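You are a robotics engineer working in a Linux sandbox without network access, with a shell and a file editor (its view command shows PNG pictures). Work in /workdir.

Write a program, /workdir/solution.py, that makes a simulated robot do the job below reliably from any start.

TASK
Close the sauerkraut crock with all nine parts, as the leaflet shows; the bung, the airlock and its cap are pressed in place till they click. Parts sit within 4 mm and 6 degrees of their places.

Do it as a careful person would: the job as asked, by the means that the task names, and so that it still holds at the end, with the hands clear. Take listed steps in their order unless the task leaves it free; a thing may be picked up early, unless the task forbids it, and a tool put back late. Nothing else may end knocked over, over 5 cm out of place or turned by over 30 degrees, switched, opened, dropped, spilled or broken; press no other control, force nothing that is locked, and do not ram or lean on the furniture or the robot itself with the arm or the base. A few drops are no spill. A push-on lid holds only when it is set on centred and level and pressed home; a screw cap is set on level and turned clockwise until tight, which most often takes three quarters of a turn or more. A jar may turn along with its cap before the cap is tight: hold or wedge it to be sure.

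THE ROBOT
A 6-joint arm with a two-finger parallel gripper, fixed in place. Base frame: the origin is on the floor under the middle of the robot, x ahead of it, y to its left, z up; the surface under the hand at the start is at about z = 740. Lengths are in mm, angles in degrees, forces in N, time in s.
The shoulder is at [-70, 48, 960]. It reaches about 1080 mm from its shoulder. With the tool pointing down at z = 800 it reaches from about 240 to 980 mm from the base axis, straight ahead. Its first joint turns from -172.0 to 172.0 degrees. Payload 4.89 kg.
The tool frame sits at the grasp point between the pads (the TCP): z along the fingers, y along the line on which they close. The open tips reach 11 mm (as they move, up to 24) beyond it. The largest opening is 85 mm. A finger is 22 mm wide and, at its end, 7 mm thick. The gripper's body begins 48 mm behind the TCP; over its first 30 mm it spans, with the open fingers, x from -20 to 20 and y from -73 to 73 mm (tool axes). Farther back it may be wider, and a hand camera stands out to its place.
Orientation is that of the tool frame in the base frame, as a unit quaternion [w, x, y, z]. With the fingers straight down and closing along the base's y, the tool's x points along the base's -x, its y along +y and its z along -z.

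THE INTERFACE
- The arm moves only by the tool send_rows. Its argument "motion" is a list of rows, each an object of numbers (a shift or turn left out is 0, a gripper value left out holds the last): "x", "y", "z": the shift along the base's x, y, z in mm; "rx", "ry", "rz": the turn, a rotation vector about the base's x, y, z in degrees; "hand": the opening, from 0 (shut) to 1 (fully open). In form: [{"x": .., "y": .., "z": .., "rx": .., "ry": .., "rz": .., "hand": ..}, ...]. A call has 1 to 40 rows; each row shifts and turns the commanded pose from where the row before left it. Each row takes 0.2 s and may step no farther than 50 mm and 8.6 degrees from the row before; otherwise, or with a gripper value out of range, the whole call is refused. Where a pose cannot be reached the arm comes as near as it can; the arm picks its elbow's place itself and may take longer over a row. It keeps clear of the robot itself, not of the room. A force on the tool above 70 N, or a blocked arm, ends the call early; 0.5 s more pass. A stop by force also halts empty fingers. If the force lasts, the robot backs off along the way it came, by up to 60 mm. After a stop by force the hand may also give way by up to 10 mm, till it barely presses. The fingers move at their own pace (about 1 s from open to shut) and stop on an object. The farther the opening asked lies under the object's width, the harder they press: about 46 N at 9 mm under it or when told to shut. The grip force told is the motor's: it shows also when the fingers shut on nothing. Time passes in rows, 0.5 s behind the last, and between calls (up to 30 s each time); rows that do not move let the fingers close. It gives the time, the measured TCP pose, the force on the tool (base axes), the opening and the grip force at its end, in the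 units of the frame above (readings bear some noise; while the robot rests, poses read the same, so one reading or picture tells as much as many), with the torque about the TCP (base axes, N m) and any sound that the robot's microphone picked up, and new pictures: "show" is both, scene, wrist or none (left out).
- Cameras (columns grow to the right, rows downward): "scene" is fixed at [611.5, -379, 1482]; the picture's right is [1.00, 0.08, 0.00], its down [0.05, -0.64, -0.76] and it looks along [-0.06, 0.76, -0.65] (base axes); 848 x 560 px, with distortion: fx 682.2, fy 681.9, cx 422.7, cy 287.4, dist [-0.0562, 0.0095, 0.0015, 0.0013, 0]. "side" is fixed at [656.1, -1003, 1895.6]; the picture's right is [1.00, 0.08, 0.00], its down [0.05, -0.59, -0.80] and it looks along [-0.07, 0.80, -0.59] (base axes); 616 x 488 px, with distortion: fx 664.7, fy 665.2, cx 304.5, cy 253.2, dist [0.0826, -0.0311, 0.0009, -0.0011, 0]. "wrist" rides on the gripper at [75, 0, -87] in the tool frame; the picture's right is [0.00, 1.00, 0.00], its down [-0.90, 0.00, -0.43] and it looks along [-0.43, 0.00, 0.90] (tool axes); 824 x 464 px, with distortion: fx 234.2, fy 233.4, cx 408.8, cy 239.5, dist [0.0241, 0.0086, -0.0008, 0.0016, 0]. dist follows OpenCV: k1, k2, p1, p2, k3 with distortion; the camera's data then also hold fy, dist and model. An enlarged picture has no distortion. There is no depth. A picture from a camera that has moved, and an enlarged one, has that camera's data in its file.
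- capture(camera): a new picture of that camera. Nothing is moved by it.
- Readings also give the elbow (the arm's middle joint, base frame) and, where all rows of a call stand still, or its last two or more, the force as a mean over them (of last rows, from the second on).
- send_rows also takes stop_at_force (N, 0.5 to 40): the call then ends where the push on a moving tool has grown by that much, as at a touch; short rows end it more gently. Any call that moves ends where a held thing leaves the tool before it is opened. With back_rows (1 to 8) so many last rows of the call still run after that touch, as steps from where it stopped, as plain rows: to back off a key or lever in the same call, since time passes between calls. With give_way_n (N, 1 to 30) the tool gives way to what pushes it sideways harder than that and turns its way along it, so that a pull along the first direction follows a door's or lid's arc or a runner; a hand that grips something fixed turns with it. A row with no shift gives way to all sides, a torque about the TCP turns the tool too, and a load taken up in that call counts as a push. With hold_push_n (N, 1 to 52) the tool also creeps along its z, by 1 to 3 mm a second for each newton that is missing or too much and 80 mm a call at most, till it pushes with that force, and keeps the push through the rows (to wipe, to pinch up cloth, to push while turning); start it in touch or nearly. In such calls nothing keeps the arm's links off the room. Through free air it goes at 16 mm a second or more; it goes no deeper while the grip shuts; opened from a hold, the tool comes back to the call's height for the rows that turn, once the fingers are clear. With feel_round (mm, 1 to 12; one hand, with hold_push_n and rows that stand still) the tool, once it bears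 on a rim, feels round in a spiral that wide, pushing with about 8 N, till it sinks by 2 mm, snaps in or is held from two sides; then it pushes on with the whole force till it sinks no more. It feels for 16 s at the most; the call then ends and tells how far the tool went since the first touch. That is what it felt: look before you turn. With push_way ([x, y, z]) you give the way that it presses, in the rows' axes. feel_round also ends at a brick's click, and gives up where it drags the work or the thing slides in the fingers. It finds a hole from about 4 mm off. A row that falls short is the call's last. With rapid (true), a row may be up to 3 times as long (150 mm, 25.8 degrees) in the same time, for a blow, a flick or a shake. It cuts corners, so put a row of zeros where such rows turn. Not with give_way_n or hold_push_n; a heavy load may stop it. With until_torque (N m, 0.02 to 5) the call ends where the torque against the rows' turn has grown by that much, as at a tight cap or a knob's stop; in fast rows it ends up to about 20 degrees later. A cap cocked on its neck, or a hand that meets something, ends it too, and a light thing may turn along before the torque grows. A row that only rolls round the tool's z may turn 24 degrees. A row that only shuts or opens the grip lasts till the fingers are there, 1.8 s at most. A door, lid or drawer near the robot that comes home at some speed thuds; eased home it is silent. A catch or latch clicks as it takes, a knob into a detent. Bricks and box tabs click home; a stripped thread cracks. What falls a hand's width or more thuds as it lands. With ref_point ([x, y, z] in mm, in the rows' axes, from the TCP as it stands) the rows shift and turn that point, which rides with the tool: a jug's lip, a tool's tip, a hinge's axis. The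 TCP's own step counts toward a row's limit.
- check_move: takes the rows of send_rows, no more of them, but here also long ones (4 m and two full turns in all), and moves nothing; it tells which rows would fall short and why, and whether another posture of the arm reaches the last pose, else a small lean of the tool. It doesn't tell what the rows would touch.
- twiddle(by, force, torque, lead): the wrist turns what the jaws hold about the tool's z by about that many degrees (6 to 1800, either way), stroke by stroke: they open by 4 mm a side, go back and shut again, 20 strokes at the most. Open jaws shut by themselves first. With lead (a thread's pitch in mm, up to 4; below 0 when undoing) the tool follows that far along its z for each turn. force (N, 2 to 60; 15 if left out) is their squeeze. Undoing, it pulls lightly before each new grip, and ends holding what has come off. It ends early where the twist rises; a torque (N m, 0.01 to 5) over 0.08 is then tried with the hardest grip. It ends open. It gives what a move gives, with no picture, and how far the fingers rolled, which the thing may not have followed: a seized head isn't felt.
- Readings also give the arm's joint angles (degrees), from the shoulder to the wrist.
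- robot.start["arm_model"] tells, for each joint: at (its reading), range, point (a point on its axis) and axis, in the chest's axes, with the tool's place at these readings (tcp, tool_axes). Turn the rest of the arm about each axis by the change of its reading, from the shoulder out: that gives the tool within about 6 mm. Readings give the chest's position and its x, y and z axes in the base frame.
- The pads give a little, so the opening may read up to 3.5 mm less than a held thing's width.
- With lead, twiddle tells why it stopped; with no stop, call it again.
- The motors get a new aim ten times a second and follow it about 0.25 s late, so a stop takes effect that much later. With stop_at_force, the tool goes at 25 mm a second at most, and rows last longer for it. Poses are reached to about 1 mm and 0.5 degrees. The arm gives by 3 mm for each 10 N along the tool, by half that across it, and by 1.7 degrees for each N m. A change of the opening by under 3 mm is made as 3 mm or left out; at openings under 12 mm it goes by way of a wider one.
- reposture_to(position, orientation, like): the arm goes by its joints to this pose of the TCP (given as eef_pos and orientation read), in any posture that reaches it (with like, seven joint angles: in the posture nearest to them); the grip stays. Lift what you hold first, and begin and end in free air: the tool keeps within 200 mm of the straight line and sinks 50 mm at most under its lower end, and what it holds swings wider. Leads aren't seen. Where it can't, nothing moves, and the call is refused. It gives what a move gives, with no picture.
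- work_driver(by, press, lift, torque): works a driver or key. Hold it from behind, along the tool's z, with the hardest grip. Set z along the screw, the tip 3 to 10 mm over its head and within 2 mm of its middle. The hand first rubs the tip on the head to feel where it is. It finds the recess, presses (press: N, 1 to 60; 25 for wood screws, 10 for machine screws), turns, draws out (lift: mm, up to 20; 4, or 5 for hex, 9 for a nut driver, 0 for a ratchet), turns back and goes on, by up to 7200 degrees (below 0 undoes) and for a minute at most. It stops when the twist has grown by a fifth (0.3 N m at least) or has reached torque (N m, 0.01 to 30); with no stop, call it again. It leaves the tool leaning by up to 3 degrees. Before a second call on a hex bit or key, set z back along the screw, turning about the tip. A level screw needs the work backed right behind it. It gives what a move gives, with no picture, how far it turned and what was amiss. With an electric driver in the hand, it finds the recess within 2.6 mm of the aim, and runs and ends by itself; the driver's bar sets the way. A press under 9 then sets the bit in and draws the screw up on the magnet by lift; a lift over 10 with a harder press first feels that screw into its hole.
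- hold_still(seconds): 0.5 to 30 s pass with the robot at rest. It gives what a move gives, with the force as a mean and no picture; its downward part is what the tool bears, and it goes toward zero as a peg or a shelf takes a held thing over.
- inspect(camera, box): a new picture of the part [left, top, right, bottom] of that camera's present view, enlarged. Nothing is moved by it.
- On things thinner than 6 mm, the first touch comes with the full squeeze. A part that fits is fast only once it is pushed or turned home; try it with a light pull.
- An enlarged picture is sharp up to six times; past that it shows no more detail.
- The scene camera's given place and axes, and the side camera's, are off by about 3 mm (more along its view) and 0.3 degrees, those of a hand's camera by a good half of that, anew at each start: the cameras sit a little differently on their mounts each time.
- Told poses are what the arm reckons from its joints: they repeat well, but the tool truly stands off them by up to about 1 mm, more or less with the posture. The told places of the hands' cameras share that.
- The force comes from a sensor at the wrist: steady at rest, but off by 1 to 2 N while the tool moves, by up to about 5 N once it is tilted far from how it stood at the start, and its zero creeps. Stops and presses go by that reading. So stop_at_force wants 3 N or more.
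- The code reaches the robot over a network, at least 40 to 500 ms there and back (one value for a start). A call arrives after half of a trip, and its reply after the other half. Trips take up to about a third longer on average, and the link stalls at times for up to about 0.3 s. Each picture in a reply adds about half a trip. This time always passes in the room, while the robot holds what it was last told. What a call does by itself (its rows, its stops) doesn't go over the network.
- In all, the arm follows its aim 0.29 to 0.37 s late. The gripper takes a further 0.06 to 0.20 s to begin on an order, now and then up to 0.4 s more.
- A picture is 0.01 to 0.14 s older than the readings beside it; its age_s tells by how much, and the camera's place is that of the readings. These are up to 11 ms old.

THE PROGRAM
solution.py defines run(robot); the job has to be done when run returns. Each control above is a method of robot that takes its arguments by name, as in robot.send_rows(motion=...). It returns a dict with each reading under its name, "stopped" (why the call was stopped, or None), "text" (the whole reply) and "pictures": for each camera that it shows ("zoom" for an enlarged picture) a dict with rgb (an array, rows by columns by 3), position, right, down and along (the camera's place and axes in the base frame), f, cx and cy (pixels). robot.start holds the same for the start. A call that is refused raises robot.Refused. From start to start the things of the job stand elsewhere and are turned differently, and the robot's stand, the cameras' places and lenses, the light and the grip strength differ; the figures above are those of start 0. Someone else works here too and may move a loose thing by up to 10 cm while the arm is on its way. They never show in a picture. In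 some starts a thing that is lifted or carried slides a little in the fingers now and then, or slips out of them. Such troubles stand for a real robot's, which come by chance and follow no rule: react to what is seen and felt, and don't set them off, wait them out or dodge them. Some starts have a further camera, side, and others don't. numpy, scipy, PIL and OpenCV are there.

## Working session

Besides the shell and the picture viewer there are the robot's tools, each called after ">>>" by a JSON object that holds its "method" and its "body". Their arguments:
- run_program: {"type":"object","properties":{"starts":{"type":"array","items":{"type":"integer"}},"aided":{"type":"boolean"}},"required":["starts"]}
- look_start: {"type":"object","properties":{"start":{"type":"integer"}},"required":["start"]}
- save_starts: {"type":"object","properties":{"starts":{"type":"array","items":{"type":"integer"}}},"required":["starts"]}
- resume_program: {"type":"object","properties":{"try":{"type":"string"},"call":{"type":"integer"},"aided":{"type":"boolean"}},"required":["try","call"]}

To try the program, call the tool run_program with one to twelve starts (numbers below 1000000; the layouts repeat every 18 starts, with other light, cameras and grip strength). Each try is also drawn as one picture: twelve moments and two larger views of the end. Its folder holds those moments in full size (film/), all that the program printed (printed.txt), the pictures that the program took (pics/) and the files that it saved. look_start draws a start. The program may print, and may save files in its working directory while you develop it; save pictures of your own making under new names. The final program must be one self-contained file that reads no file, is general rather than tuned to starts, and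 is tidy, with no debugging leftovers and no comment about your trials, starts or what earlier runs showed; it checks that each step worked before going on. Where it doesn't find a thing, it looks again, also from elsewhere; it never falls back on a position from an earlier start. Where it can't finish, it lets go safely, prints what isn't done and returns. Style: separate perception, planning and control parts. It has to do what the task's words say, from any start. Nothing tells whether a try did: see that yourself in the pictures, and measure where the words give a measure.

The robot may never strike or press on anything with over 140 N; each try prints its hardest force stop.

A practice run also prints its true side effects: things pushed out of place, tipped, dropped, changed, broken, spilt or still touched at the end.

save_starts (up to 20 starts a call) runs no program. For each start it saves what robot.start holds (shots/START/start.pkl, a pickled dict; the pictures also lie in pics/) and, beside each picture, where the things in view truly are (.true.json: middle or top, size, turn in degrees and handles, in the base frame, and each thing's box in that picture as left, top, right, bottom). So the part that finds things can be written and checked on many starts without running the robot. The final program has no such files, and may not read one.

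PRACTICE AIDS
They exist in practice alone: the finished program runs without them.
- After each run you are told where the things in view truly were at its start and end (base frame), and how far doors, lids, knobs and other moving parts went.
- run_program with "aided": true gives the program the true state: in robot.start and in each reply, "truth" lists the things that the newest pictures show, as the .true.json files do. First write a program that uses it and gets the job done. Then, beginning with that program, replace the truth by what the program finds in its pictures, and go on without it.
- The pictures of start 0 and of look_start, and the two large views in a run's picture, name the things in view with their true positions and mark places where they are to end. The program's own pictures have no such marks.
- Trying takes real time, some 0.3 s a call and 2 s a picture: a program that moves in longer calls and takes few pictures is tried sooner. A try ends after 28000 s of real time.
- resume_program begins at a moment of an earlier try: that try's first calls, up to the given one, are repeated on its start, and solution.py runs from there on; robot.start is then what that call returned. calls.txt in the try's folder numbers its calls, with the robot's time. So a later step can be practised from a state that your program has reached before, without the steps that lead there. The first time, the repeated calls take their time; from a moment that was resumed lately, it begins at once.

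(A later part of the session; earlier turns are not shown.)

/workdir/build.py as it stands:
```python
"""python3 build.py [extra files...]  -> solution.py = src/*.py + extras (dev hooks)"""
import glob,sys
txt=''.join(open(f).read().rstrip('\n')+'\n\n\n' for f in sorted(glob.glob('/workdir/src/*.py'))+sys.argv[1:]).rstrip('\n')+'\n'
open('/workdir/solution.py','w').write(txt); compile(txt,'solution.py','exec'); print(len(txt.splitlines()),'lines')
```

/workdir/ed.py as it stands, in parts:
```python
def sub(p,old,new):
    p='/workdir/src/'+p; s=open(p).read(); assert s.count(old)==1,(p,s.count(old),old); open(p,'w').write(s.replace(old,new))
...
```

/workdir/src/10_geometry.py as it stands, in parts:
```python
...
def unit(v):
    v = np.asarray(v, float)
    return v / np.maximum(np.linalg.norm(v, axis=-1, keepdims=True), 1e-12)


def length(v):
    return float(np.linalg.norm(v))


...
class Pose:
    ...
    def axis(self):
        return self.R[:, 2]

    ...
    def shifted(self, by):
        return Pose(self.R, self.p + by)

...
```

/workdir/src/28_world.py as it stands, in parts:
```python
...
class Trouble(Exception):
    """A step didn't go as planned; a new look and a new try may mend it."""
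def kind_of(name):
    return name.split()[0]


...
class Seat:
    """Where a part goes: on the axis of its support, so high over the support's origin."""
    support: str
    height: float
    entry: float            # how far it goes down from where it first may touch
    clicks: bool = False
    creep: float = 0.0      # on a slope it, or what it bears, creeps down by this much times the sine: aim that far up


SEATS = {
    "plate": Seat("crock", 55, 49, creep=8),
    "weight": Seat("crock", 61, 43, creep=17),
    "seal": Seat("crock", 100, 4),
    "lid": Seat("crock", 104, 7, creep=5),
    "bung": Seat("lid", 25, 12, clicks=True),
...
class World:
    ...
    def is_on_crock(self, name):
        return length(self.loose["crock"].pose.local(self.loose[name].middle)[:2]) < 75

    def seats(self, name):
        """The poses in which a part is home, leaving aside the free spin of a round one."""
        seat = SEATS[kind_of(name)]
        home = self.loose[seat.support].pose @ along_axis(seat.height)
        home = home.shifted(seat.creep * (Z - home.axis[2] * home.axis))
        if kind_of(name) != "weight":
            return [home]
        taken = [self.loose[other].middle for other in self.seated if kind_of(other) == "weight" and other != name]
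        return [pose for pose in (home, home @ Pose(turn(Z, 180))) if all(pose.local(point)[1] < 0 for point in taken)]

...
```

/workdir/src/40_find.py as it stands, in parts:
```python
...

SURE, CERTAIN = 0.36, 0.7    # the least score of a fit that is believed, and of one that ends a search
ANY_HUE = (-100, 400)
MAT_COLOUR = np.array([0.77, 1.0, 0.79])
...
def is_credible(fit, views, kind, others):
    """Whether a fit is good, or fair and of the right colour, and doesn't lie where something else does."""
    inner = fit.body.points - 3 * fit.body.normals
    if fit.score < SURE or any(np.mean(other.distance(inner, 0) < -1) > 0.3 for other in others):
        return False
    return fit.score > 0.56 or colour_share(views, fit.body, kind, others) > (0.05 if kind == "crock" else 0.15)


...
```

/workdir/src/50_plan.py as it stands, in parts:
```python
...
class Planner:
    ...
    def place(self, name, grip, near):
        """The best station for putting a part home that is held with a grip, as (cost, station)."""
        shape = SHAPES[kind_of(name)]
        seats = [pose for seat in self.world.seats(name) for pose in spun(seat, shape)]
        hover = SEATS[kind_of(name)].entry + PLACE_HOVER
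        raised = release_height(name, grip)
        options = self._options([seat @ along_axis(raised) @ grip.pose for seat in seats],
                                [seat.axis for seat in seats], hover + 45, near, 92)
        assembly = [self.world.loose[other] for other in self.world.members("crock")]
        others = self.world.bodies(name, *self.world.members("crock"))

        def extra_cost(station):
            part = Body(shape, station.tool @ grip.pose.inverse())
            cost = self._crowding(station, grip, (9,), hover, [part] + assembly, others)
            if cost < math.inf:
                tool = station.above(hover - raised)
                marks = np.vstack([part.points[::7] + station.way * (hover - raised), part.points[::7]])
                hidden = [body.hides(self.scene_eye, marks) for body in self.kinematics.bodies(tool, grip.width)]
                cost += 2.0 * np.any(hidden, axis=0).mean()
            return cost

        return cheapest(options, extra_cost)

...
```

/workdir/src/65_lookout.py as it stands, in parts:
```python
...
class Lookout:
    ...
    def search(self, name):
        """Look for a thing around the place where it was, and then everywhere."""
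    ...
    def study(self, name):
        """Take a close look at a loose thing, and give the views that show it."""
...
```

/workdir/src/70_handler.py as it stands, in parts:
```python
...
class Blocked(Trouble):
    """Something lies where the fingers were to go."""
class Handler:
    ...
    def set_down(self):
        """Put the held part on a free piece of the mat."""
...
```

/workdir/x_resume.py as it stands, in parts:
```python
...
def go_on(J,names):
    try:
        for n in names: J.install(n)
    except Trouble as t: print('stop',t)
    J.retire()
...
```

```bash
cd /workdir && cat src/65_lookout.py src/70_handler.py src/80_job.py
```

```text
# ======================================================================================
# Skills: looking from the right places
# ======================================================================================

CLOSE = COARSE[1:] + FINE
OVERVIEW_SHIFTS = ((0, 0), (90, 70), (-90, -70))    # along and across the mat, so that each round sees from elsewhere


class CrockMoved(Trouble):
    """The crock isn't seen where it was."""


class Lookout:
    """Moves the hand camera about, and keeps the world's picture up to date."""

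    def __init__(self, world, eyes, planner, mover):
        self.world, self.eyes, self.planner, self.mover, self.arm = world, eyes, planner, mover, mover.arm
        self.shifts = itertools.cycle(OVERVIEW_SHIFTS)

    def overviews(self):
        """Pictures of the whole work area, from four places over the mat."""
        mat, views = self.world.fixed["mat"].pose @ Pose(p=(*next(self.shifts), 0)), []
        stops = sorted((-330, -110, 110, 330), reverse=bool(mat.local(self.arm.tool.p)[0] > 0))
        for i, along in enumerate(stops):
            self.mover.go(self.planner.viewpoint(mat.apply((along, -55, 0)), 480, self.arm.tool,
                                                 lambda tool: 9 * (1 - abs(tool.R[:, 1] @ mat.R[:, 0]))), 290)
            if not self.eyes.is_calibrated:
                self.eyes.calibrate_wrist(views)
            for near, far in ((-310, -60), (-60, 200)):
                views.append(self.eyes.picture("wrist", mat.apply([(along, near, 0), (along, far, 0)]), 0.8))
            along = stops[i - 2] * 1.15
            views.append(self.eyes.picture("scene", mat.apply(
                [(along + a, b, 0) for a in (-140, 140) for b in (-300, 190)]), 1.5))
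        return views

    def survey(self):
        """Find the mat, the leaflet and the loose things."""
        whole = self.eyes.picture("scene", slack=3)
        mat = find_mat(whole) or find_mat(self.eyes.picture("wrist"))
        if mat is None:
            raise Trouble("the work board isn't in sight")
        self.world.fixed["mat"] = mat
        self.identify(self.overviews(), whole)

    def identify(self, views, whole):
        """Large and plain things come first: they set the scene camera, and aren't then taken for the others."""
        world = self.world
        wrist, scene = ([view for view in views if view.camera == camera] for camera in ("wrist", "scene"))
        world.fixed["mat"] = fit_body(wrist, world.fixed["mat"], (6, 6, 0), 0, 1, ((14, 3, 30),) + ROUGH).body
        self.eyes.balance([*views, whole], world.fixed["mat"])
        leaflet = find_leaflet([*views, whole], world.fixed["mat"])
        if leaflet is not None:
            world.fixed["leaflet"] = leaflet
        for name in ("crock", "lid", "plate", "seal", "cap", "bung"):
            self.spot(name, wrist)
        if len(world.loose) > 2:
            self.eyes.calibrate_scene(scene, list(world.loose.values()))
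        for name in ("crock", "lid", "plate", "seal", "weight 1", "weight 2", "cap", "bung", "airlock"):
            self.spot(name, views)
        cloth = find_cloth(views, self.world)
        if cloth is not None:
            self.world.fixed["cloth"] = cloth
        for name in ("holder", "float"):
            self.spot(name, views)

    def spot(self, name, views):
        """Find a thing anywhere in the views; tell whether it was found."""
        world = self.world
        grounds = [world.loose[other] for other in world.members("crock") if name in world.handled]
        fit = find(views, kind_of(name), world, world.hiders(*world.members(name)), [world.fixed["mat"]] + grounds)
        if fit is None:
            return False
        self._update(name, fit.body)
        return True

    def _update(self, name, body):
        if name == "crock" and name in self.world.loose:
            old = self.world.loose[name].pose
            self.world.move_crock(body.pose @ Pose(turn(Z, 0 if old.R[:, 0] @ body.pose.R[:, 0] > 0 else 180)))
        else:
            self.world.loose[name] = body

    def search(self, name):
        """Look for a thing around the place where it was, and then everywhere."""
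        last = self.world.loose.get(name)
        if last is not None:
            place = np.r_[last.middle[:2], self.world.ground(last.middle) + 20]
            self.mover.go(self.planner.viewpoint(place, 400, self.arm.tool), 130)
            around = place + [(x, y, 0) for x in (-150, 150) for y in (-150, 150)]
            if self.spot(name, [self.eyes.picture("wrist", around, 0.6), self.eyes.picture("scene", around, 1.2)]):
                return
        views = self.overviews()
        if not self.spot(name, views) and not (self.world.fixed.pop("cloth", None) and self.spot(name, views)):
            raise Trouble("it isn't in sight")

    def study(self, name):
        """Take a close look at a loose thing, and give the views that show it."""
        world, kind = self.world, kind_of(name)
        body = world.shell() if name == "crock" else world.loose[name]

        def taste(tool):
            return 12 * abs(abs(tool.R @ SIGHT @ body.pose.axis) - 0.65) if 50 < body.tilt < 130 else 0.0

        distance = max(200, 2.6 * world.loose[name].shape.radius) + (130 if world.held else 0)
        self.mover.go(self.planner.viewpoint(body.middle, distance, self.arm.tool, taste,
                                             world.hiders(*world.members(name))))
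        views = [self.eyes.close_up("wrist", [body], 16), self.eyes.close_up("scene", [body], 16, 1.2)]
        hiders = world.hiders("cloth", *world.members(name))
        guesses = guesses_at(body.pose.apply(heart(kind)), kind, world)
        fit = recognise(views, kind, [guesses[0].at(body.pose), *guesses], hiders, CLOSE)
        if kind == "weight" and name in world.handled:
            fit = right_side_up(views, fit, guesses, hiders, CLOSE)
        is_unmoved = fit.score > SURE and length(fit.body.middle - world.loose[name].middle) < 5
        if not (is_unmoved or is_credible(fit, views, kind, hiders)):
            world.mirages.append((kind, world.loose[name].middle))
            raise Trouble("it isn't where it was")
        self._update(name, fit.body)
        return views

    def find_and_study(self, name, is_lost=False):
        if name in self.world.loose and not is_lost:
            try:
                return self.study(name)
            except Trouble as trouble:
                print(f"{name}: {trouble}; looking again")
        self.search(name)
        return self.study(name)

    def study_neighbours(self, name):
        """Look again at the parts that may have been moved up to one."""
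        for other in self.world.neighbours(name, 130):
            with contextlib.suppress(Trouble):
                self.find_and_study(other)

    def study_crock(self):
        """Measure the crock from two sides."""
        views = self.find_and_study("crock")
        shell, first = self.world.shell(), views[0].pose.p
        self.mover.go(self.planner.viewpoint(shell.middle + 30 * Z, 390 if self.world.held else 260, self.arm.tool,
                                             lambda tool: -length(tool.apply(CAMERA_PLACE) - first) / 60))
        views.append(self.eyes.close_up("wrist", [shell], 8))
        self._measure_crock(views, 2, 2, 2)

    def _measure_crock(self, views, shift, tilt, spin):
        """Fit the crock with what closes it, and set the scene camera (the second view) by it."""
        world = self.world
        fit = fit_body(views, world.shell(), shift, tilt, spin, CLOSE, world.hiders(*world.members("crock")))
        if fit.score < SURE:
            raise CrockMoved("the crock isn't where it was")
        world.move_crock(fit.body.pose)
        if fit.scores.get(views[1], 0) > SURE:
            self.eyes.correct("scene", Pose(p=-fit.shifts[views[1]]), views[1:2])
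            views[1].slack = 0.25

    def confirm(self, name, views):
        """A last look at a part under the hand; gives how far it lies from where it was thought to."""
        body = self.world.loose[name]
        fresh = [self.eyes.close_up("wrist", [body], 8, 0.1), self.eyes.close_up("scene", [body], 12, 1.2)]
        fit = fit_body(views + fresh, body, 2, 3, 0 if body.shape.is_round else 2, FINE, self.world.hiders(name))
        if max([fit.scores[view] for view in fresh if view in fit.scores] or [1]) < min(SURE, 0.6 * fit.score):
            raise Trouble("it has been moved")
        if right_way_round(views + fresh, fit, kind_of(name), FINE, self.world.hiders(name), 5) is not fit:
            raise Trouble("it lies the other way round")
        self.world.loose[name] = fit.body
        return fit.body.pose @ body.pose.inverse()

    def see_at_seat(self, name):
        """Measure a part that is over or in its seat, and its support in the same pictures."""
        world, support = self.world, SEATS[kind_of(name)].support
        part, base = world.loose[name], world.loose[support]
        mouth = Body(SHAPES["cap"], base.pose @ along_axis(base.shape.height - 16))
        shown = [part, mouth if support in ("lid", "bung") else base]
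        views = [self.eyes.close_up("wrist", shown, 7, 0.05), self.eyes.close_up("scene", shown, 9, 0.6)]
        self._measure_crock(views, (2, 2, 0.8), 0.7, 0.5)
        if support != "crock":
            fit = fit_body(views, world.loose[support], 0.7, 0.7, 0, FINE, world.hiders(support))
            if fit.score > 1.25 * SURE:
                world.loose[support] = fit.body

        shape = part.shape
        if world.held == "bung":
            part = Body(Squashed(shape, min(1.0, (self.arm.opening + 0.5) / shape.size[1])), part.pose)
        spin = 0 if shape.is_round else 2
        fit = fit_body(views, part, 2.5, 4, spin, CLOSE, world.hiders(name))
        if fit.score < 1.25 * SURE:
            wide = fit_body(views, part, 6, 10, 3 * spin, ((18, 3, 60),) + COARSE + FINE, world.hiders(name))
            fit = max(fit, wide, key=lambda one: one.score)
        if world.held:
            fit = right_way_round(views, fit, kind_of(name), FINE, world.hiders(name), 15)
        elif fit.score >= SURE:
            # Pictures tell little about a small tilt: take the part as lying flat where that fits as well.
            flat = fit.body.pose.turned(swing(fit.body.pose.axis, world.loose[support].pose.axis), fit.body.middle)
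            flat = fit_body(views, fit.body.at(flat), 1.5, 0.3, spin, FINE, world.hiders(name))
            fit = flat if flat.score > 0.94 * fit.score else fit
        if fit.score < SURE:
            return False
        world.loose[name] = Body(shape, fit.body.pose)
        return True
# ======================================================================================
# Skills: taking, putting and pressing
# ======================================================================================

SQUEEZE = {"plate": 10, "weight": 10, "seal": 6, "lid": 10, "bung": 8, "airlock": 7, "float": 5, "cap": 6}
FULL_PUSH = 56.0
# How hard a part is pushed while it is held, and till how far short of home. The bung must get past a springy lip.
LIGHT_PUSH = (7.0, 0.5)
HELD_PUSHES = {"bung": (28.0, 5.8), "airlock": (14.0, 0.5)}


class BadHold(Trouble):
    """The part has to be set down and taken anew."""


class Blocked(Trouble):
    """Something lies where the fingers were to go."""


class Handler:
    """Moves one part at a time."""

    def __init__(self, world, planner, mover, lookout):
        self.world, self.planner, self.mover, self.lookout, self.arm = world, planner, mover, lookout, mover.arm

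    def is_holding(self):
        world = self.world
        return bool(world.held) and self.arm.squeeze > 4 and (
            self.arm.opening > world.grip.width - SQUEEZE[kind_of(world.held)] + 1.2)

    def take(self, name, grip, station, views):
        arm, world = self.arm, self.world
        self.mover.go(station.above(PICK_HOVER))
        station.tool = self.lookout.confirm(name, views) @ station.tool
        arm.set_opening(station.opening)
        self.mover.way_out = station.above(PICK_HOVER).p
        arm.move([station.above(PICK_HOVER - 10), station.above(40)], 15, rest=1)
        if arm.feel(station.tool, 6, 4):
            arm.settle_at(station.tool, 0.7)
        elif length(arm.tool.p - station.tool.p) > 3:
            world.blocks.append(station.tool)
            raise Blocked("the fingers met something")
        arm.set_opening(grip.width - SQUEEZE[kind_of(name)], rest=2)
        closing = arm.tool.R[:, 1]
        centred = arm.tool.shifted(closing * ((station.tool.p - arm.tool.p) @ closing))
        world.held = name
        world.grip = Grip(grip.pose @ station.tool.inverse() @ centred, grip.width, grip.cost, leeway=2.0)
        if not self.is_holding() or arm.opening > grip.width + 2.5:
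            world.held = None
            arm.set_opening(station.opening)
            raise Trouble("the fingers didn't close on it as they should")
        world.handled.add(name)
        if not world.is_on_crock(name):     # rise on a slant where something overhangs it
            halfway = station.above(PICK_HOVER / 2)
            aside = self.planner.sidestep(halfway, arm.opening, world.hiders(name), world.load(), 5)
            self.mover.way_out = self.mover.way_out + aside.p - halfway.p
        self.mover.back_off()

    def line_up(self, name):
        """Bring the held part over its seat, and give the station that puts it home."""
        arm, world = self.arm, self.world
        station = self.planner.place(name, world.grip, arm.tool)[1]
        if station is None:
            raise BadHold("it can't be put home as it is held")
        hover = SEATS[kind_of(name)].entry + PLACE_HOVER - release_height(name, world.grip)
        self.mover.go(station.above(hover))
        for _ in range(4):
            if not self.is_holding():
                raise Trouble("it slipped out")
            if not self.lookout.see_at_seat(name):
                raise BadHold("it isn't in the fingers as it was taken")
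            part = world.loose[name]
            world.grip.pose = part.pose.inverse() @ arm.tool
            home = min(world.seats(name), key=lambda pose: length(rotvec(pose.R @ part.pose.R.T)))
            if angle_between(part.pose.axis, home.axis) > 35:
                raise BadHold("it sits askew in the fingers")
            if part.shape.is_round:
                home = Pose(swing(part.pose.axis, home.axis) @ part.pose.R, home.p)
            fall = unit(home.axis + 1.5 * Z) * release_height(name, world.grip)
            station.tool = home.shifted(fall) @ world.grip.pose
            station.way = home.axis
            goal = station.above(hover)
            if length(goal.p - arm.tool.p) < 3 and length(rotvec(goal.R @ arm.tool.R.T)) < 2.5:
                return station
            arm.move([goal], 10)
            world.carry(arm.tool)
        raise BadHold("it keeps shifting in the fingers")

    def put(self, name, is_retry):
        """Lower the held part into its seat and let go."""
        arm, seat = self.arm, SEATS[kind_of(name)]
        station = self.line_up(name)
        raised = release_height(name, self.world.grip)
        depth, down, snaps = seat.entry - raised, -station.way, arm.snaps

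        def left():
            return (station.tool.p - arm.tool.p) @ down

        self.mover.way_out = station.above(depth + PLACE_HOVER).p
        arm.move([station.above(depth + 8)], 8, rest=1)
        arm.settle_at(station.above(depth + 8))
        unloaded = arm.force
        if depth < 25 or arm.feel(station.above(8), 4, 2.5):
            arm.feel(station.above(0 if raised else -6), 4, 1)
        allowed = depth - 3 if seat.clicks else min(6, seat.entry / 2)
        if left() > 1.2 and (seat.clicks or left() < 10):
            force, short = HELD_PUSHES.get(name, LIGHT_PUSH)
            arm.press(down, force, left() - short, unloaded)
        elif seat.clicks:
            arm.ease_off(down, unloaded)
        if left() > allowed and is_retry and arm.snaps == snaps:
            arm.feel_round(down, unloaded)
        if left() > 2 and arm.snaps > snaps:    # the jolt of the click has made the arm back off, lid and all
            arm.feel(station.above(-2), 4, 1)
        elif left() > allowed:
            raise Trouble("it doesn't go in")
        self.let_go(station, depth + PLACE_HOVER + 35)
        self.world.loose[name] = self.world.loose[name].at(self.world.loose[name].pose.shifted(raised * down))

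    def let_go(self, station, clearance):
        self.world.carry(self.arm.tool)
        self.world.held = None
        self.arm.set_opening(station.opening)
        self.mover.way_out = station.above(clearance).p
        self.mover.back_off()
        self.arm.set_opening(FULL_OPENING)

    def set_down(self):
        """Put the held part on a free piece of the mat."""
        station = self.planner.rest(self.world.held, self.world.grip, self.arm.tool)[1]
        if station is None:
            raise Trouble("there is no place to set it down")
        self.mover.go(station.above(PICK_HOVER))
        self.mover.way_out = station.above(PICK_HOVER).p
        self.arm.feel(station.above(-10), 4, 2)
        self.let_go(station, PICK_HOVER)

    def press_home(self, name):
        """Press a part into its seat with the finger tips, till it snaps."""
        arm = self.arm
        station = self.planner.press(name, arm.tool)
        self.mover.go(station.above(30))
        arm.set_opening(station.opening)
        self.mover.way_out = station.above(40).p
        arm.move([station.above(8)], 8, rest=1)
        arm.settle_at(station.above(8))
        unloaded = arm.force
        if not arm.feel(station.above(-6), 4, 1):
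            arm.press(-station.way, FULL_PUSH, self.world.misplacement(name)[1] + 6, unloaded)
        part = self.world.loose[name]
        sunk = np.clip((station.tool.p - arm.tool.p) @ station.way, 0, max(0, self.world.misplacement(name)[1]))
        self.world.loose[name] = part.at(part.pose.shifted(-sunk * station.way))
        self.mover.back_off()
        arm.set_opening(FULL_OPENING)
# ======================================================================================
# The job
# ======================================================================================

TRIES = 10                  # for each part


class Job:
    """Puts the parts in one after the other, and goes on only when the last one is seen to be home."""

    def __init__(self, robot):
        kinematics = Kinematics(robot.start)
        self.world, self.arm = World(), Arm(robot)
        self.parking = self.arm.tool
        self.eyes = Eyes(robot, self.arm, kinematics)
        self.planner = Planner(self.world, kinematics, self.eyes.whole["scene"].pose.p)
        self.mover = Mover(self.arm, self.world, self.planner)
        self.lookout = Lookout(self.world, self.eyes, self.planner, self.mover)
        self.handler = Handler(self.world, self.planner, self.mover, self.lookout)

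    def fetch(self, name, is_lost):
        """Get a part into the hand, unless it sits in its seat. If need be, it is laid out better first."""
        world = self.world
        for _ in range(4):
            views, is_lost = self.lookout.find_and_study(name, is_lost), False
            if world.is_near_home(name) and self.lookout.see_at_seat(name) and (
                    world.is_home(name) or world.is_entered(name)):
                return
            grip, station = self.planner.transfer(name, self.arm.tool, self.planner.place)
            if grip is not None:
                self.handler.take(name, grip, station, views)
                return
            if not (self.lay_out(name, views) or any(self.lay_out(other, self.lookout.find_and_study(other))
                                                     for other in world.neighbours(name, 50))):
                raise Trouble("there is no way to take it")
        raise Trouble("no grip suits both its place and its seat")

    def lay_out(self, name, views):
        """Move a part to a free piece of the mat; tell whether there was a way to."""
        grip, station = self.planner.transfer(name, self.arm.tool, self.planner.rest)
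        if grip is not None:
            self.handler.take(name, grip, station, views)
            self.handler.set_down()
        return grip is not None

    def secure(self, name, snaps):
        """See that a part is home; press it if it has to click and hasn't since `snaps` were counted."""
        world, seat = self.world, SEATS[kind_of(name)]
        for presses in range(4):
            is_seen = self.lookout.see_at_seat(name)
            if seat.clicks and self.arm.snaps > snaps:
                if not (is_seen and world.is_home(name)):
                    world.loose[name] = Body(SHAPES[name], world.seats(name)[0])
                return
            if not is_seen:
                raise Trouble("it isn't in its seat")
            if world.is_home(name) and (not seat.clicks or presses == 3):
                return
            if not world.is_entered(name) or presses == 3:
                raise Trouble("it sits badly")
            self.handler.press_home(name)

    def recover(self, name, trouble):
        """Bring the hand and the world's picture in order after a trouble; tell whether a part was lost."""
        is_lost = bool(self.world.held) and not self.handler.is_holding()
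        if is_lost:
            self.world.carry(self.arm.tool)
            self.world.slips.append((self.world.held, self.world.grip.width, self.world.grip.cost))
            self.world.held = None
        self.mover.back_off()
        if not self.world.held:
            self.arm.set_opening(FULL_OPENING)
        if isinstance(trouble, CrockMoved):
            self.lookout.study_crock()
        elif isinstance(trouble, Blocked):
            self.lookout.study_neighbours(name)
        elif self.world.held and (self.world.held != name or isinstance(trouble, BadHold)):
            self.handler.set_down()
        return is_lost

    def install(self, name):
        snaps, trouble = self.arm.snaps, None
        for _ in range(TRIES):
            try:
                is_lost = trouble is not None and self.recover(name, trouble)
                is_retry = bool(self.world.held)
                has_clicked = SEATS[kind_of(name)].clicks and self.arm.snaps > snaps
                if not (is_retry or has_clicked):
                    self.fetch(name, is_lost)
                if self.world.held:
                    self.handler.put(name, is_retry)
                self.secure(name, snaps)
                self.world.seated.append(name)
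                return
            except Trouble as new_trouble:
                trouble = new_trouble
                print(f"{name}: {trouble}")
        raise Trouble(f"gave up on the {name}")

    def recheck(self, name):
        """See that a part wasn't pushed off its place by the one after it."""
        self.world.seated.remove(name)
        self.install(name)

    def retire(self):
        """Set down what the hand still holds, and lift the hand clear of everything."""
        self.mover.back_off()
        if self.handler.is_holding():
            self.handler.set_down()
        self.arm.set_opening(FULL_OPENING)
        if "mat" in self.world.fixed:
            self.mover.go(self.parking, 120)

    def run(self):
        try:
            self.lookout.survey()
            self.lookout.study_crock()
            for name in ORDER:
                self.install(name)
                if name == "weight 2":
                    self.recheck("weight 1")
        except Trouble as trouble:
            print(f"Stopping: {trouble}.")
        try:
            self.retire()
        except Trouble as trouble:
            print(f"The hand couldn't draw back: {trouble}.")
        missing = [name for name in ORDER if name not in self.world.seated]
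        print(f"Not done: {', '.join(missing)}." if missing else "The crock is closed.")


def run(robot):
    Job(robot).run()
```

View /workdir/v/a.png

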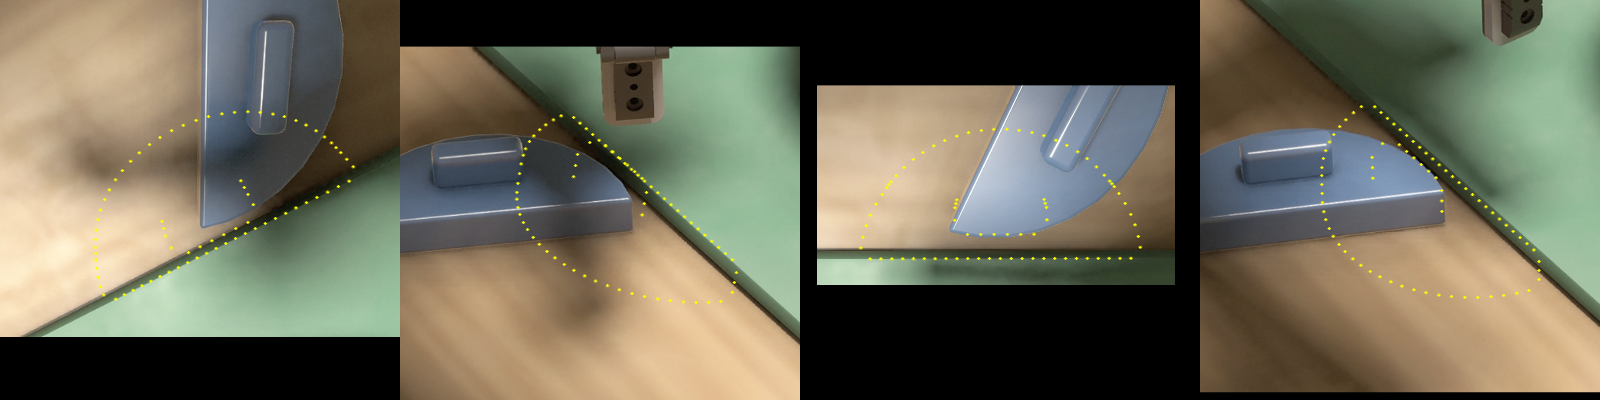

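```bash
cd /workdir && cat runs/028_start74/printed.txt | head -40; cat t20.py; cat x_log.py; cat x_resume.py; cat x_e.py
```

```text
weight 1: it has been moved
weight 1: the fingers didn't close on it as they should
weight 1: the fingers didn't close on it as they should
weight 1: the fingers didn't close on it as they should
weight 1: the fingers met something
weight 1: the fingers met something
weight 1: the fingers met something
weight 1: the fingers met something
weight 1: the fingers met something
weight 1: the fingers met something
Stopping: gave up on the weight 1.
Not done: weight 1, weight 2, seal, lid, bung, airlock, float, cap.
from dev import *
import multiprocessing as mp
def one(d):
    r=Run(d); out=[]; S=r.L['snaps']
    for i,f in enumerate(r.fits):
        k=f['out'][0]
        if f['fn']!='recognise' or not isinstance(k,str) or f['score']<0.36: continue
        j=max(n for n,s in enumerate(S) if s['nfit']<=i); sn=S[j]
        if sn['fn']!='study' or 'gains' not in sn: continue
        V,a,kw,b=r.fit(i); o=r.others(i)
        for v in V: v.gains=sn['gains'][v.camera]
        out.append((k,f['score'],colour_share(V,b,k,o),d[5:].replace('_start','/'),i))
    return out
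if __name__=='__main__':
    ds=[d for a in sys.argv[1:] for d in sorted(glob.glob(f'runs/{a}*')) if glob.glob(d+'/log.pkl')]
    with mp.Pool(2) as p: R=sum(p.map(one,ds),[])
    for k in sorted({x[0] for x in R}):
        A=[x for x in R if x[0]==k]; s=np.array([x[1] for x in A]); c=np.array([x[2] for x in A])
        print(k,len(A),'score pct',np.percentile(s,[5,25,50]),'colour pct',np.percentile(c,[0,5,25,50]))
        print('    low:',' | '.join('%.2f c%.2f %s#%d'%x[1:] for x in sorted(A,key=lambda x:x[1]) if x[1]<0.54)[:900])
# ---- development hooks ----
import pickle, time, traceback
LOG=dict(views=[],fits=[],events=[],snaps=[]); _T0=time.process_time(); _ROBOT=None; _CALL=[0]; _DEPTH=[0]; _TRUTH={}
_TXT=open('log.txt','w')
NAMES={'sauerkraut crock':'crock','press plate':'plate','half-moon weight':'weight','crock seal':'seal','crock lid':'lid','rubber bung':'bung','airlock':'airlock','airlock float':'float','airlock cap':'cap'}
np.set_printoptions(precision=1,suppress=True,linewidth=200)
def say(*a):
    _TXT.write(' '.join(f'{x:.2f}' if isinstance(x,(float,np.floating)) else str(x) for x in a)+'\n'); _TXT.flush()
def _pp(p): return (p.R,p.p)
def _db(b):
    if isinstance(b.shape.solids[0],Heap): return ([('H',vars(b.shape.solids[0]))],_pp(b.pose))
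    if isinstance(b.shape,Group): return ([('G',[_db(x) for x in b.shape.bodies])],_pp(b.pose))
    if isinstance(b.shape,Squashed): return ('bung',_pp(b.pose))
    for k,s in SHAPES.items():
        if s is b.shape: return (k,_pp(b.pose))
    return ([('R',s.outline,_pp(s.pose)) if isinstance(s,Round) else ('P',s.outline,s.bottom,s.top,_pp(s.pose)) for s in b.shape.solids],_pp(b.pose))
def _kind(b): d=_db(b)[0]; return d if isinstance(d,str) else 'other'
class _Spy:
    def __init__(s,r): s.r=r; s.start=r.start; s.Refused=r.Refused
    def __getattr__(s,n):
        def f(**k):
            r=getattr(s.r,n)(**k); _CALL[0]+=1
            if r.get('truth'): _TRUTH['last']=r['truth']
            if n=='send_rows':
                m=k['motion']; tot=np.array([sum(x.get(c,0) for x in m) for c in 'xyz']); o={a:(np.round(b,2) if a=='push_way' else b) for a,b in k.items() if a!='motion'}
                extra={a:b for a,b in r.items() if a not in s.start and a not in('mean force','mean torque','truth') and a[:4] not in('join','stop')}
                say(f'   #{_CALL[0]} t{r["time"]} rows',len(m),tot,'hand %.1f'%(m[0]['hand']*85) if 'hand' in m[0] else '',o or '','->',np.array(r['eef_pos']),'F',np.array(r.get('mean force',r['ft_force'])),'w',r['grip_width'],r['finger_force'],('TOUCH' if 'as was asked' in (r['stopped'] or '') else (r['stopped'] or '')[:100]),extra or '')
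            return r
        return f
_picture=Eyes.picture
def _pic(self,camera,points=None,slack=0.3):
    v=_picture(self,camera,points,slack); v.id=len(LOG['views']); T=v.told
    LOG['views'].append(dict(cam=camera,call=_CALL[0],tool=_pp(self.arm.tool),w=self.arm.opening,pose=_pp(v.pose),slack=slack,jpg=cv2.imencode('.jpg',v.rgb,[1,97,cv2.IMWRITE_JPEG_SAMPLING_FACTOR,cv2.IMWRITE_JPEG_SAMPLING_FACTOR_444])[1],truth=_TRUTH.pop('last',None),pic=dict(f=v.f,cx=v.centre[0],cy=v.centre[1],position=T.p,right=T.R[:,0],down=T.R[:,1],along=T.R[:,2])))
    return v
Eyes.picture=_pic
def _wrapfit(fn,name):
    def g(views,*a,**k):
        vs=[(v.id,_pp(v.pose),v.slack) for v in views]
        _DEPTH[0]+=1
        try: f=fn(views,*a,**k)
        finally: _DEPTH[0]-=1
        if _DEPTH[0]==0 and f is not None:
            def enc(x): return ('B',_db(x)) if isinstance(x,Body) else ('V',None) if name=='recognise' and x is a[1] else ('L',[_db(y) for y in x]) if isinstance(x,list) and x and isinstance(x[0],Body) else ('W',None) if isinstance(x,World) else ('V',x)
            LOG['fits'].append(dict(fn=name,views=vs,args=[enc(x) for x in a],kw={q:enc(x) for q,x in k.items()},out=_db(f.body),score=f.score))
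            d=''
            if isinstance(a[0],Body): d=f'moved {f.body.middle-a[0].middle} {length(rotvec(f.body.pose.R@a[0].pose.R.T)):.1f}deg'
            say(f'  fit{len(LOG["fits"])-1}',name,_kind(f.body),'v',[v[0] for v in vs] if len(vs)<6 else len(vs),f.score,[round(s,2) for s in f.scores.values()][:5],'mid',f.body.middle,'tilt %.1f yaw %.1f'%(f.body.tilt,bearing(f.body.pose.R[:,0])),d)
        return f
    return g
fit_body=_wrapfit(fit_body,'fit_body'); recognise=_wrapfit(recognise,'recognise'); find=_wrapfit(find,'find')
_JOB=[None]
def _trace(cls,n):
    fn=getattr(cls,n)
    def g(self,*a,**k):
        say(f'{n}',*[x for x in a if isinstance(x,(str,Trouble))],f'[call {_CALL[0]}, cpu {time.process_time()-_T0:.0f}]'); J=_JOB[0]; W=J.world
        LOG['snaps'].append(dict(fn=n,args=[x for x in a if isinstance(x,str)],call=_CALL[0],nfit=len(LOG['fits']),tool=_pp(J.arm.tool),w=J.arm.opening,fixed={q:_db(b) for q,b in W.fixed.items() if b},loose={q:_db(b) for q,b in W.loose.items()},seated=list(W.seated),mounts={q:_pp(m) for q,m in J.eyes.mounts.items()},gains=dict(J.eyes.gains),held=W.held,grip=W.grip and (_pp(W.grip.pose),W.grip.width)))
        try: r=fn(self,*a,**k)
        except Trouble as e:
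            if not hasattr(e,'told'): say('TROUBLE in',n,e); e.told=1
            raise
        if n=='transfer' and r[0]: g_,s=r; say('   grip pitch %.0f'%angle_between(g_.pose.axis,-Z),'w',g_.width,'p',g_.pose.p,'lean %.0f'%angle_between(s.tool.axis,-Z),'open',s.opening)
        elif n=='see_at_seat' and not W.held: say('   =>',a[0],r,np.array(W.misplacement(a[0])))
        return r
    setattr(cls,n,g)
for _c in (Job,Lookout,Handler):
    for _n,_f in list(vars(_c).items()):
        if callable(_f) and _n not in('run','is_holding','find_and_study','let_go','identify') and not _n.startswith('_'): _trace(_c,_n)
_trace(Planner,'transfer')
_print=print
def print(*a): say('PRINT',*a); _print(*a)
def run(robot):
    LOG['start']={k:v for k,v in robot.start.items() if k!='pictures'}
    try: _JOB[0]=Job(_Spy(robot)); _JOB[0].run()
    except Exception as e: say(traceback.format_exc()); print('EXC',repr(e))
    finally: import resource; say('end cpu',time.process_time()-_T0,'MB',resource.getrusage(0).ru_maxrss//1024); pickle.dump(LOG,open('log.pkl','wb'))
# ---- resume harness: RESUME=(run dir, call) ; experiment(job) is defined in the file after this one ----
def _mk(d):
    k,p=d
    if isinstance(k,str): return Body(SHAPES[k],Pose(*p))
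    if k[0][0]=='H':
        h=Heap.__new__(Heap); vars(h).update(k[0][1]); return Body(Shape([h],False),Pose(*p))
    return Body(Shape([Round(s[1],Pose(*s[2])) if s[0]=='R' else Prism(s[1],s[2],s[3],Pose(*s[4])) for s in k],False),Pose(*p))
def resumed(robot):
    L=pickle.load(open(f'/workdir/runs/{RESUME[0]}/log.pkl','rb'))
    sn=[s for s in L['snaps'] if s['call']<=RESUME[1]][-1]
    spy=_Spy(robot); pics={c:robot.capture(camera=c)['pictures'][c] for c in ('scene','wrist')}
    spy.start={**L['start'],**robot.start,'pictures':pics,'arm_model':L['start']['arm_model'],'chest position':L['start']['chest position']}
    LOG['start']={k:v for k,v in spy.start.items() if k!='pictures'}
    J=_JOB[0]=Job(spy); W=J.world; J.parking=Pose(FINGERS_DOWN,L['start']['eef_pos']); J.arm.snaps=0
    W.fixed={k:_mk(b) for k,b in sn['fixed'].items()}; W.loose={k:_mk(b) for k,b in sn['loose'].items()}; W.seated=list(sn['seated']); W.handled=set(W.seated)
    W.held=sn['held']; W.grip=sn['grip'] and Grip(Pose(*sn['grip'][0]),sn['grip'][1],1.0,2.0)
    J.eyes.mounts={k:Pose(*m) for k,m in sn['mounts'].items()}; J.eyes.is_calibrated=True
    J.eyes.gains=sn.get('gains',{})
    return J
def go_on(J,names):
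    try:
        for n in names: J.install(n)
    except Trouble as t: print('stop',t)
    J.retire()
def run(robot):
    try: experiment(resumed(robot))
    except Exception as e: say(traceback.format_exc()); print('EXC',repr(e))
    finally: say('end cpu',time.process_time()-_T0); pickle.dump(LOG,open('log.pkl','wb'))
RESUME=('022_start58',176)
def experiment(J):
    go_on(J,['bung','airlock','float','cap'])
```

```bash
cd /workdir && cat > /tmp/e1.py <<'EOF'
from ed import *
sub('40_find.py','''SURE, CERTAIN = 0.36, 0.7    # the least score of a fit that is believed, and of one that ends a search
''','''# The least score of a fit that is believed, of one that needs no second look, and of one that ends a search
SURE, FAIR, CERTAIN = 0.36, 0.45, 0.7
''')
sub('65_lookout.py','''    """The crock isn't seen where it was."""
''','''    """The crock isn't seen where it was."""


class Missed(Trouble):
    """A part isn't where the hand went for it."""
''')
sub('65_lookout.py','''    def study(self, name):
        """Take a close look at a loose thing, and give the views that show it."""''','''    def study(self, name, least_score):
        """Take a close look at a loose thing, and give the views that show it."""''')
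sub('65_lookout.py','''        is_unmoved = fit.score > SURE and length(fit.body.middle - world.loose[name].middle) < 5
        if not (is_unmoved or is_credible(fit, views, kind, hiders)):''','''        is_unmoved = length(fit.body.middle - world.loose[name].middle) < 5
        if fit.score < least_score or not (is_unmoved or is_credible(fit, views, kind, hiders)):''')
sub('65_lookout.py','''                return self.study(name)
            except''','''                return self.study(name, FAIR)
            except''')
sub('65_lookout.py','''        self.search(name)
        return self.study(name)''','''        self.search(name)
        return self.study(name, SURE)''')
sub('65_lookout.py','raise Trouble("it has been moved")','raise Missed("it has been moved")')
sub('65_lookout.py','fit.score > 1.25 * SURE','fit.score > FAIR')
sub('65_lookout.py','fit.score < 1.25 * SURE','fit.score < FAIR')
sub('70_handler.py','class Blocked(Trouble):','class Blocked(Missed):')
sub('70_handler.py','''raise Trouble("the fingers didn't close on it as they should")''','''raise Missed("the fingers didn't close on it as they should")''')
sub('80_job.py','''tell whether a part was lost."""''','''tell whether to search for the part."""''')
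sub('80_job.py','''            self.handler.set_down()
        return is_lost
''','''            self.handler.set_down()
        return is_lost or isinstance(trouble, Missed) and not self.world.is_on_crock(name)
''')
# slanted insertion
sub('28_world.py','''    creep: float = 0.0      # on a slope it, or what it bears, creeps down by this much times the sine: aim that far up
''','''    creep: float = 0.0      # on a slope it, or what it bears, creeps down by this much times the slope's sine

    def allowance(self, axis):
        """The shift up the slope that makes up for the creep."""
        return self.creep * (Z - axis[2] * axis)

    def way_out(self, axis):
        """The direction from home to the middle of the seat's mouth."""
        return unit(self.entry * axis - self.allowance(axis))
''')
sub('28_world.py','home.shifted(seat.creep * (Z - home.axis[2] * home.axis))','home.shifted(seat.allowance(home.axis))')
sub('50_plan.py','''[seat.axis for seat in seats], hover + 45, near, 92)''','''[SEATS[kind_of(name)].way_out(seat.axis) for seat in seats], hover + 45, near, 92)''')
sub('70_handler.py','station.way = home.axis','station.way = SEATS[kind_of(name)].way_out(home.axis)')
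EOF
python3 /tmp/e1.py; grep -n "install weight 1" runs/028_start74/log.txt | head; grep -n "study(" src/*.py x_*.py
```

```text
88:install weight 1 [call 47, cpu 58]
src/65_lookout.py:100:    def study(self, name, least_score):
src/65_lookout.py:124:    def find_and_study(self, name, is_lost=False):
src/65_lookout.py:127:                return self.study(name, FAIR)
src/65_lookout.py:131:        return self.study(name, SURE)
src/65_lookout.py:137:                self.find_and_study(other)
src/65_lookout.py:141:        views = self.find_and_study("crock")
src/80_job.py:25:            views, is_lost = self.lookout.find_and_study(name, is_lost), False
src/80_job.py:33:            if not (self.lay_out(name, views) or any(self.lay_out(other, self.lookout.find_and_study(other))
```

```bash
cd /workdir && cat > x_e.py <<'EOF'
RESUME=('028_start74',47)
def experiment(J):
    go_on(J,['weight 1','weight 2'])
EOF
python3 build.py x_log.py x_resume.py x_e.py; sed -n 44,50p runs/028_start74/calls.txt | cut -c1-150; sed -n 80,100p runs/028_start74/log.txt | cut -c1-200
```

```text
2394 lines
44 101.1 s send_rows
45 103.3 s send_rows
46 103.5 s inspect
47 103.8 s inspect
48 107.7 s send_rows
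49 107.8 s inspect
50 108.1 s inspect
   #44 t101.1 rows 7 [ 0.   0.7 90.6]   -> [417.5 560.  952.5] F [-0.1 -0.4 -0.5] w 24.80 0.10  
   #45 t103.3 rows 2 [0. 0. 0.] hand 85.0  -> [417.5 560.  952.6] F [-0.  -0.2 -0.7] w 85.30 0.00  
secure plate [call 45, cpu 57]
see_at_seat plate [call 45, cpu 57]
  fit28 fit_body other v [23, 24] 0.60 [0.65, 0.54] mid [416.8 558.4 804. ] tilt 0.2 yaw 134.0 moved [-0.1 -0.2  0.4] 0.2deg
  fit29 fit_body plate v [23, 24] 0.68 [0.53, 0.83] mid [416.9 557.9 825.9] tilt 0.1 yaw 94.1 moved [ 0.1 -0.6  0.5] 0.7deg
  fit30 fit_body plate v [23, 24] 0.69 [0.54, 0.84] mid [416.9 557.9 826. ] tilt 0.0 yaw 94.1 moved [-0.  -0.   0.1] 0.2deg
   => plate True [0.6 1.  0.2]
install weight 1 [call 47, cpu 58]
fetch weight 1 [call 47, cpu 58]
study weight 1 [call 47, cpu 58]
   #48 t107.7 rows 11 [-147.5  -92.1  -84.4]   -> [270.  468.1 867.8] F [ 0.3 -0.5 -0.6] w 85.30 0.00  
  fit31 recognise weight v [25, 26] 0.44 [0.65, 0.22] mid [264.6 448.2 757. ] tilt 6.4 yaw 29.0 
transfer weight 1 [call 50, cpu 59]
   grip pitch 0 w 12 p [-0.  32.3 47.8] lean 6 open 30
take weight 1 [call 50, cpu 60]
   #51 t113.8 rows 13 [-13.7 -25.2 -20.4]   -> [256.1 442.  847.4] F [ 0.6 -0.5 -0.4] w 85.30 0.00  
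confirm weight 1 [call 51, cpu 60]
  fit32 fit_body weight v [25, 26, 27, 28] 0.33 [0.5, 0.79, 0.0, 0.04] mid [262.9 449.2 757.2] tilt 7.4 yaw 28.9 moved [-1.7  1.1  0.2] 1.2deg
TROUBLE in confirm it has been moved
PRINT weight 1: it has been moved
```

>>> {"method": "resume_program", "body": {"try": "028_start74", "call": 47}}

```text
start 74: the program ran to its end; ended at 271 s after 85 calls; force stops 0; side effects: none; picture: runs/029_start74/film.png
truly, at the start (base frame, mm): sauerkraut crock middle [417.0, 559.0, 804.0], turned -45.0 degrees; press plate middle [338.0, 734.0, 770.0], turned -45.0 degrees; half-moon weight middle [264.0, 446.0, 763.0], turned 29.0 degrees; half-moon weight middle [260.0, 861.0, 769.0], turned -45.0 degrees; crock seal middle [166.0, 746.0, 757.0], turned -45.0 degrees; crock lid middle [691.0, 431.0, 770.0], turned -106.0 degrees; airlock float middle [483.0, 243.0, 757.0], turned 15.0 degrees; rubber bung middle [661.0, 149.0, 754.0], turned -139.0 degrees; airlock middle [568.0, 345.0, 770.0], turned -66.0 degrees; airlock cap middle [594.0, 188.0, 758.0], turned 20.0 degrees
truly, at the end (base frame, mm): sauerkraut crock middle [417.0, 559.0, 804.0], turned -45.0 degrees; press plate middle [417.0, 558.0, 825.0], turned -104.0 degrees; half-moon weight middle [442.0, 583.0, 830.0], turned -46.0 degrees; half-moon weight middle [392.0, 534.0, 830.0], turned 135.0 degrees; crock seal middle [166.0, 746.0, 757.0], turned -45.0 degrees; crock lid middle [691.0, 431.0, 770.0], turned -106.0 degrees; airlock float middle [483.0, 243.0, 757.0], turned 15.0 degrees; rubber bung middle [661.0, 149.0, 754.0], turned -139.0 degrees; airlock middle [568.0, 345.0, 770.0], turned -66.0 degrees; airlock cap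 middle [594.0, 188.0, 758.0], turned 20.0 degrees
weight 1: it has been moved
weight 1: stopped in row 4: the held thing left the tool; the commanded pose is now the measured one
```

```bash
cd /workdir && grep -v "^   #" runs/029_start74/log.txt | cut -c1-170 | head -50
```

```text
install weight 1 [call 0, cpu 0]
fetch weight 1 [call 0, cpu 0]
study weight 1 [call 0, cpu 0]
  fit0 recognise weight v [0, 1] 0.46 [0.61, 0.3] mid [263.7 449.2 756.1] tilt 9.8 yaw 28.9 
transfer weight 1 [call 3, cpu 2]
   grip pitch 0 w 12 p [-0.  32.3 47.8] lean 10 open 30
take weight 1 [call 3, cpu 2]
confirm weight 1 [call 4, cpu 2]
  fit1 fit_body weight v [0, 1, 2, 3] 0.34 [0.53, 0.78, 0.0, 0.04] mid [262.6 449.4 756.4] tilt 7.4 yaw 28.9 moved [-1.2  0.3  0.3] 3.1deg
TROUBLE in confirm it has been moved
PRINT weight 1: it has been moved
recover weight 1 it has been moved [call 6, cpu 3]
fetch weight 1 [call 7, cpu 3]
search weight 1 [call 7, cpu 3]
spot weight 1 [call 10, cpu 3]
  fit2 find weight v [4, 5] 0.81 [0.85, 0.77] mid [220.6 482.7 753. ] tilt 1.3 yaw 16.9 
study weight 1 [call 10, cpu 4]
  fit3 recognise weight v [6, 7] 0.72 [0.77, 0.67] mid [220.7 481.7 756.4] tilt 0.9 yaw 16.7 
transfer weight 1 [call 13, cpu 5]
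   grip pitch 0 w 12 p [-0.  32.3 47.8] lean 1 open 30
take weight 1 [call 13, cpu 6]
confirm weight 1 [call 14, cpu 6]
  fit4 fit_body weight v [6, 7, 8, 9] 0.71 [0.79, 0.65, 0.78, 0.62] mid [220.8 482.  756.5] tilt 0.7 yaw 16.7 moved [0.1 0.3 0.2] 0.5deg
TROUBLE in take stopped in row 4: the held thing left the tool; the commanded pose is now the measured one
PRINT weight 1: stopped in row 4: the held thing left the tool; the commanded pose is now the measured one
recover weight 1 stopped in row 4: the held thing left the tool; the commanded pose is now the measured one [call 22, cpu 6]
fetch weight 1 [call 25, cpu 6]
search weight 1 [call 25, cpu 6]
spot weight 1 [call 28, cpu 6]
  fit5 find weight v [10, 11] 0.78 [0.8, 0.77] mid [220.5 481.6 754.8] tilt 0.5 yaw 16.0 
study weight 1 [call 28, cpu 12]
  fit6 recognise weight v [12, 13] 0.70 [0.76, 0.65] mid [220.5 481.3 756.3] tilt 1.0 yaw 16.6 
transfer weight 1 [call 31, cpu 18]
   grip pitch 0 w 35 p [-0.  32.3 43.4] lean 1 open 53
take weight 1 [call 31, cpu 18]
confirm weight 1 [call 32, cpu 18]
  fit7 fit_body weight v [12, 13, 14, 15] 0.67 [0.73, 0.65, 0.6, 0.72] mid [219.9 481.5 756.8] tilt 1.0 yaw 16.8 moved [-0.6  0.2  0.5] 0.3deg
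put weight 1 [call 40, cpu 18]
line_up weight 1 [call 40, cpu 18]
see_at_seat weight 1 [call 41, cpu 18]
  fit8 fit_body other v [16, 17] 0.59 [0.64, 0.54] mid [416.9 558.7 804.4] tilt 0.1 yaw 134.0 moved [0.1 0.3 0.4] 0.1deg
  fit9 fit_body weight v [16, 17] 0.71 [0.85, 0.57] mid [442.5 583.  898.9] tilt 0.6 yaw -45.5 moved [ 0.2 -0.1 -0. ] 0.6deg
secure weight 1 [call 53, cpu 19]
see_at_seat weight 1 [call 53, cpu 19]
  fit10 fit_body other v [18, 19] 0.62 [0.66, 0.58] mid [416.9 558.2 804.3] tilt 0.2 yaw 134.0 moved [-0.1 -0.4 -0.1] 0.1deg
  fit11 fit_body weight v [18, 19] 0.64 [0.53, 0.75] mid [442.1 582.7 830.4] tilt 0.3 yaw -46.1 moved [-0.7 -0.6  0.6] 0.2deg
  fit12 fit_body weight v [18, 19] 0.63 [0.52, 0.75] mid [442.1 582.6 830.4] tilt 0.3 yaw -46.1 moved [ 0. -0.  0.] 0.1deg
   => weight 1 True [0.4 0.2 0.1]
install weight 2 [call 55, cpu 19]
fetch weight 2 [call 55, cpu 19]
```

```bash
cd /workdir && python3 build.py x_log.py && cat chk.py
```

```text
2359 lines
# usage: paste end positions: start crock(x y z yaw) plate w1(x y z yaw) w2 seal lid float bung airlock cap
import sys,numpy as np
TILT={0:7.0,4:7.2,7:9.6,8:8.0,12:7.0}
for line in sys.stdin:
    v=[float(x) for x in line.replace(',',' ').replace('|',' ').split()]
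    if not v: continue
    s=int(v[0]); t=np.radians(TILT.get(s%18,0)); ax=np.array([-np.sin(t)/2**.5,-np.sin(t)/2**.5,np.cos(t)]); c=np.array(v[1:4]); yaw=np.radians(v[4]); v=v[5:]
    x=np.array([np.cos(yaw),np.sin(yaw),0]); x[2]=-(x@ax)/ax[2]; x/=np.linalg.norm(x); y=np.cross(ax,x); out=[]
    for n,h in zip('plate w w seal lid float bung airlock cap'.split(),(21,26,26,53.3,70.5,125,89,115,146.6)):
        p=np.array(v[:3])-c-h*ax; v=v[3:]; e=''
        if n=='w': p-=35.5*np.sign(p@y)*y; e='/%.0f'%abs((v[0]-np.degrees(yaw)+90)%180-90); v=v[1:]
        out.append('%s %.1f%s'%(n,np.linalg.norm(p),e))
    print(s,' '.join(out))
```

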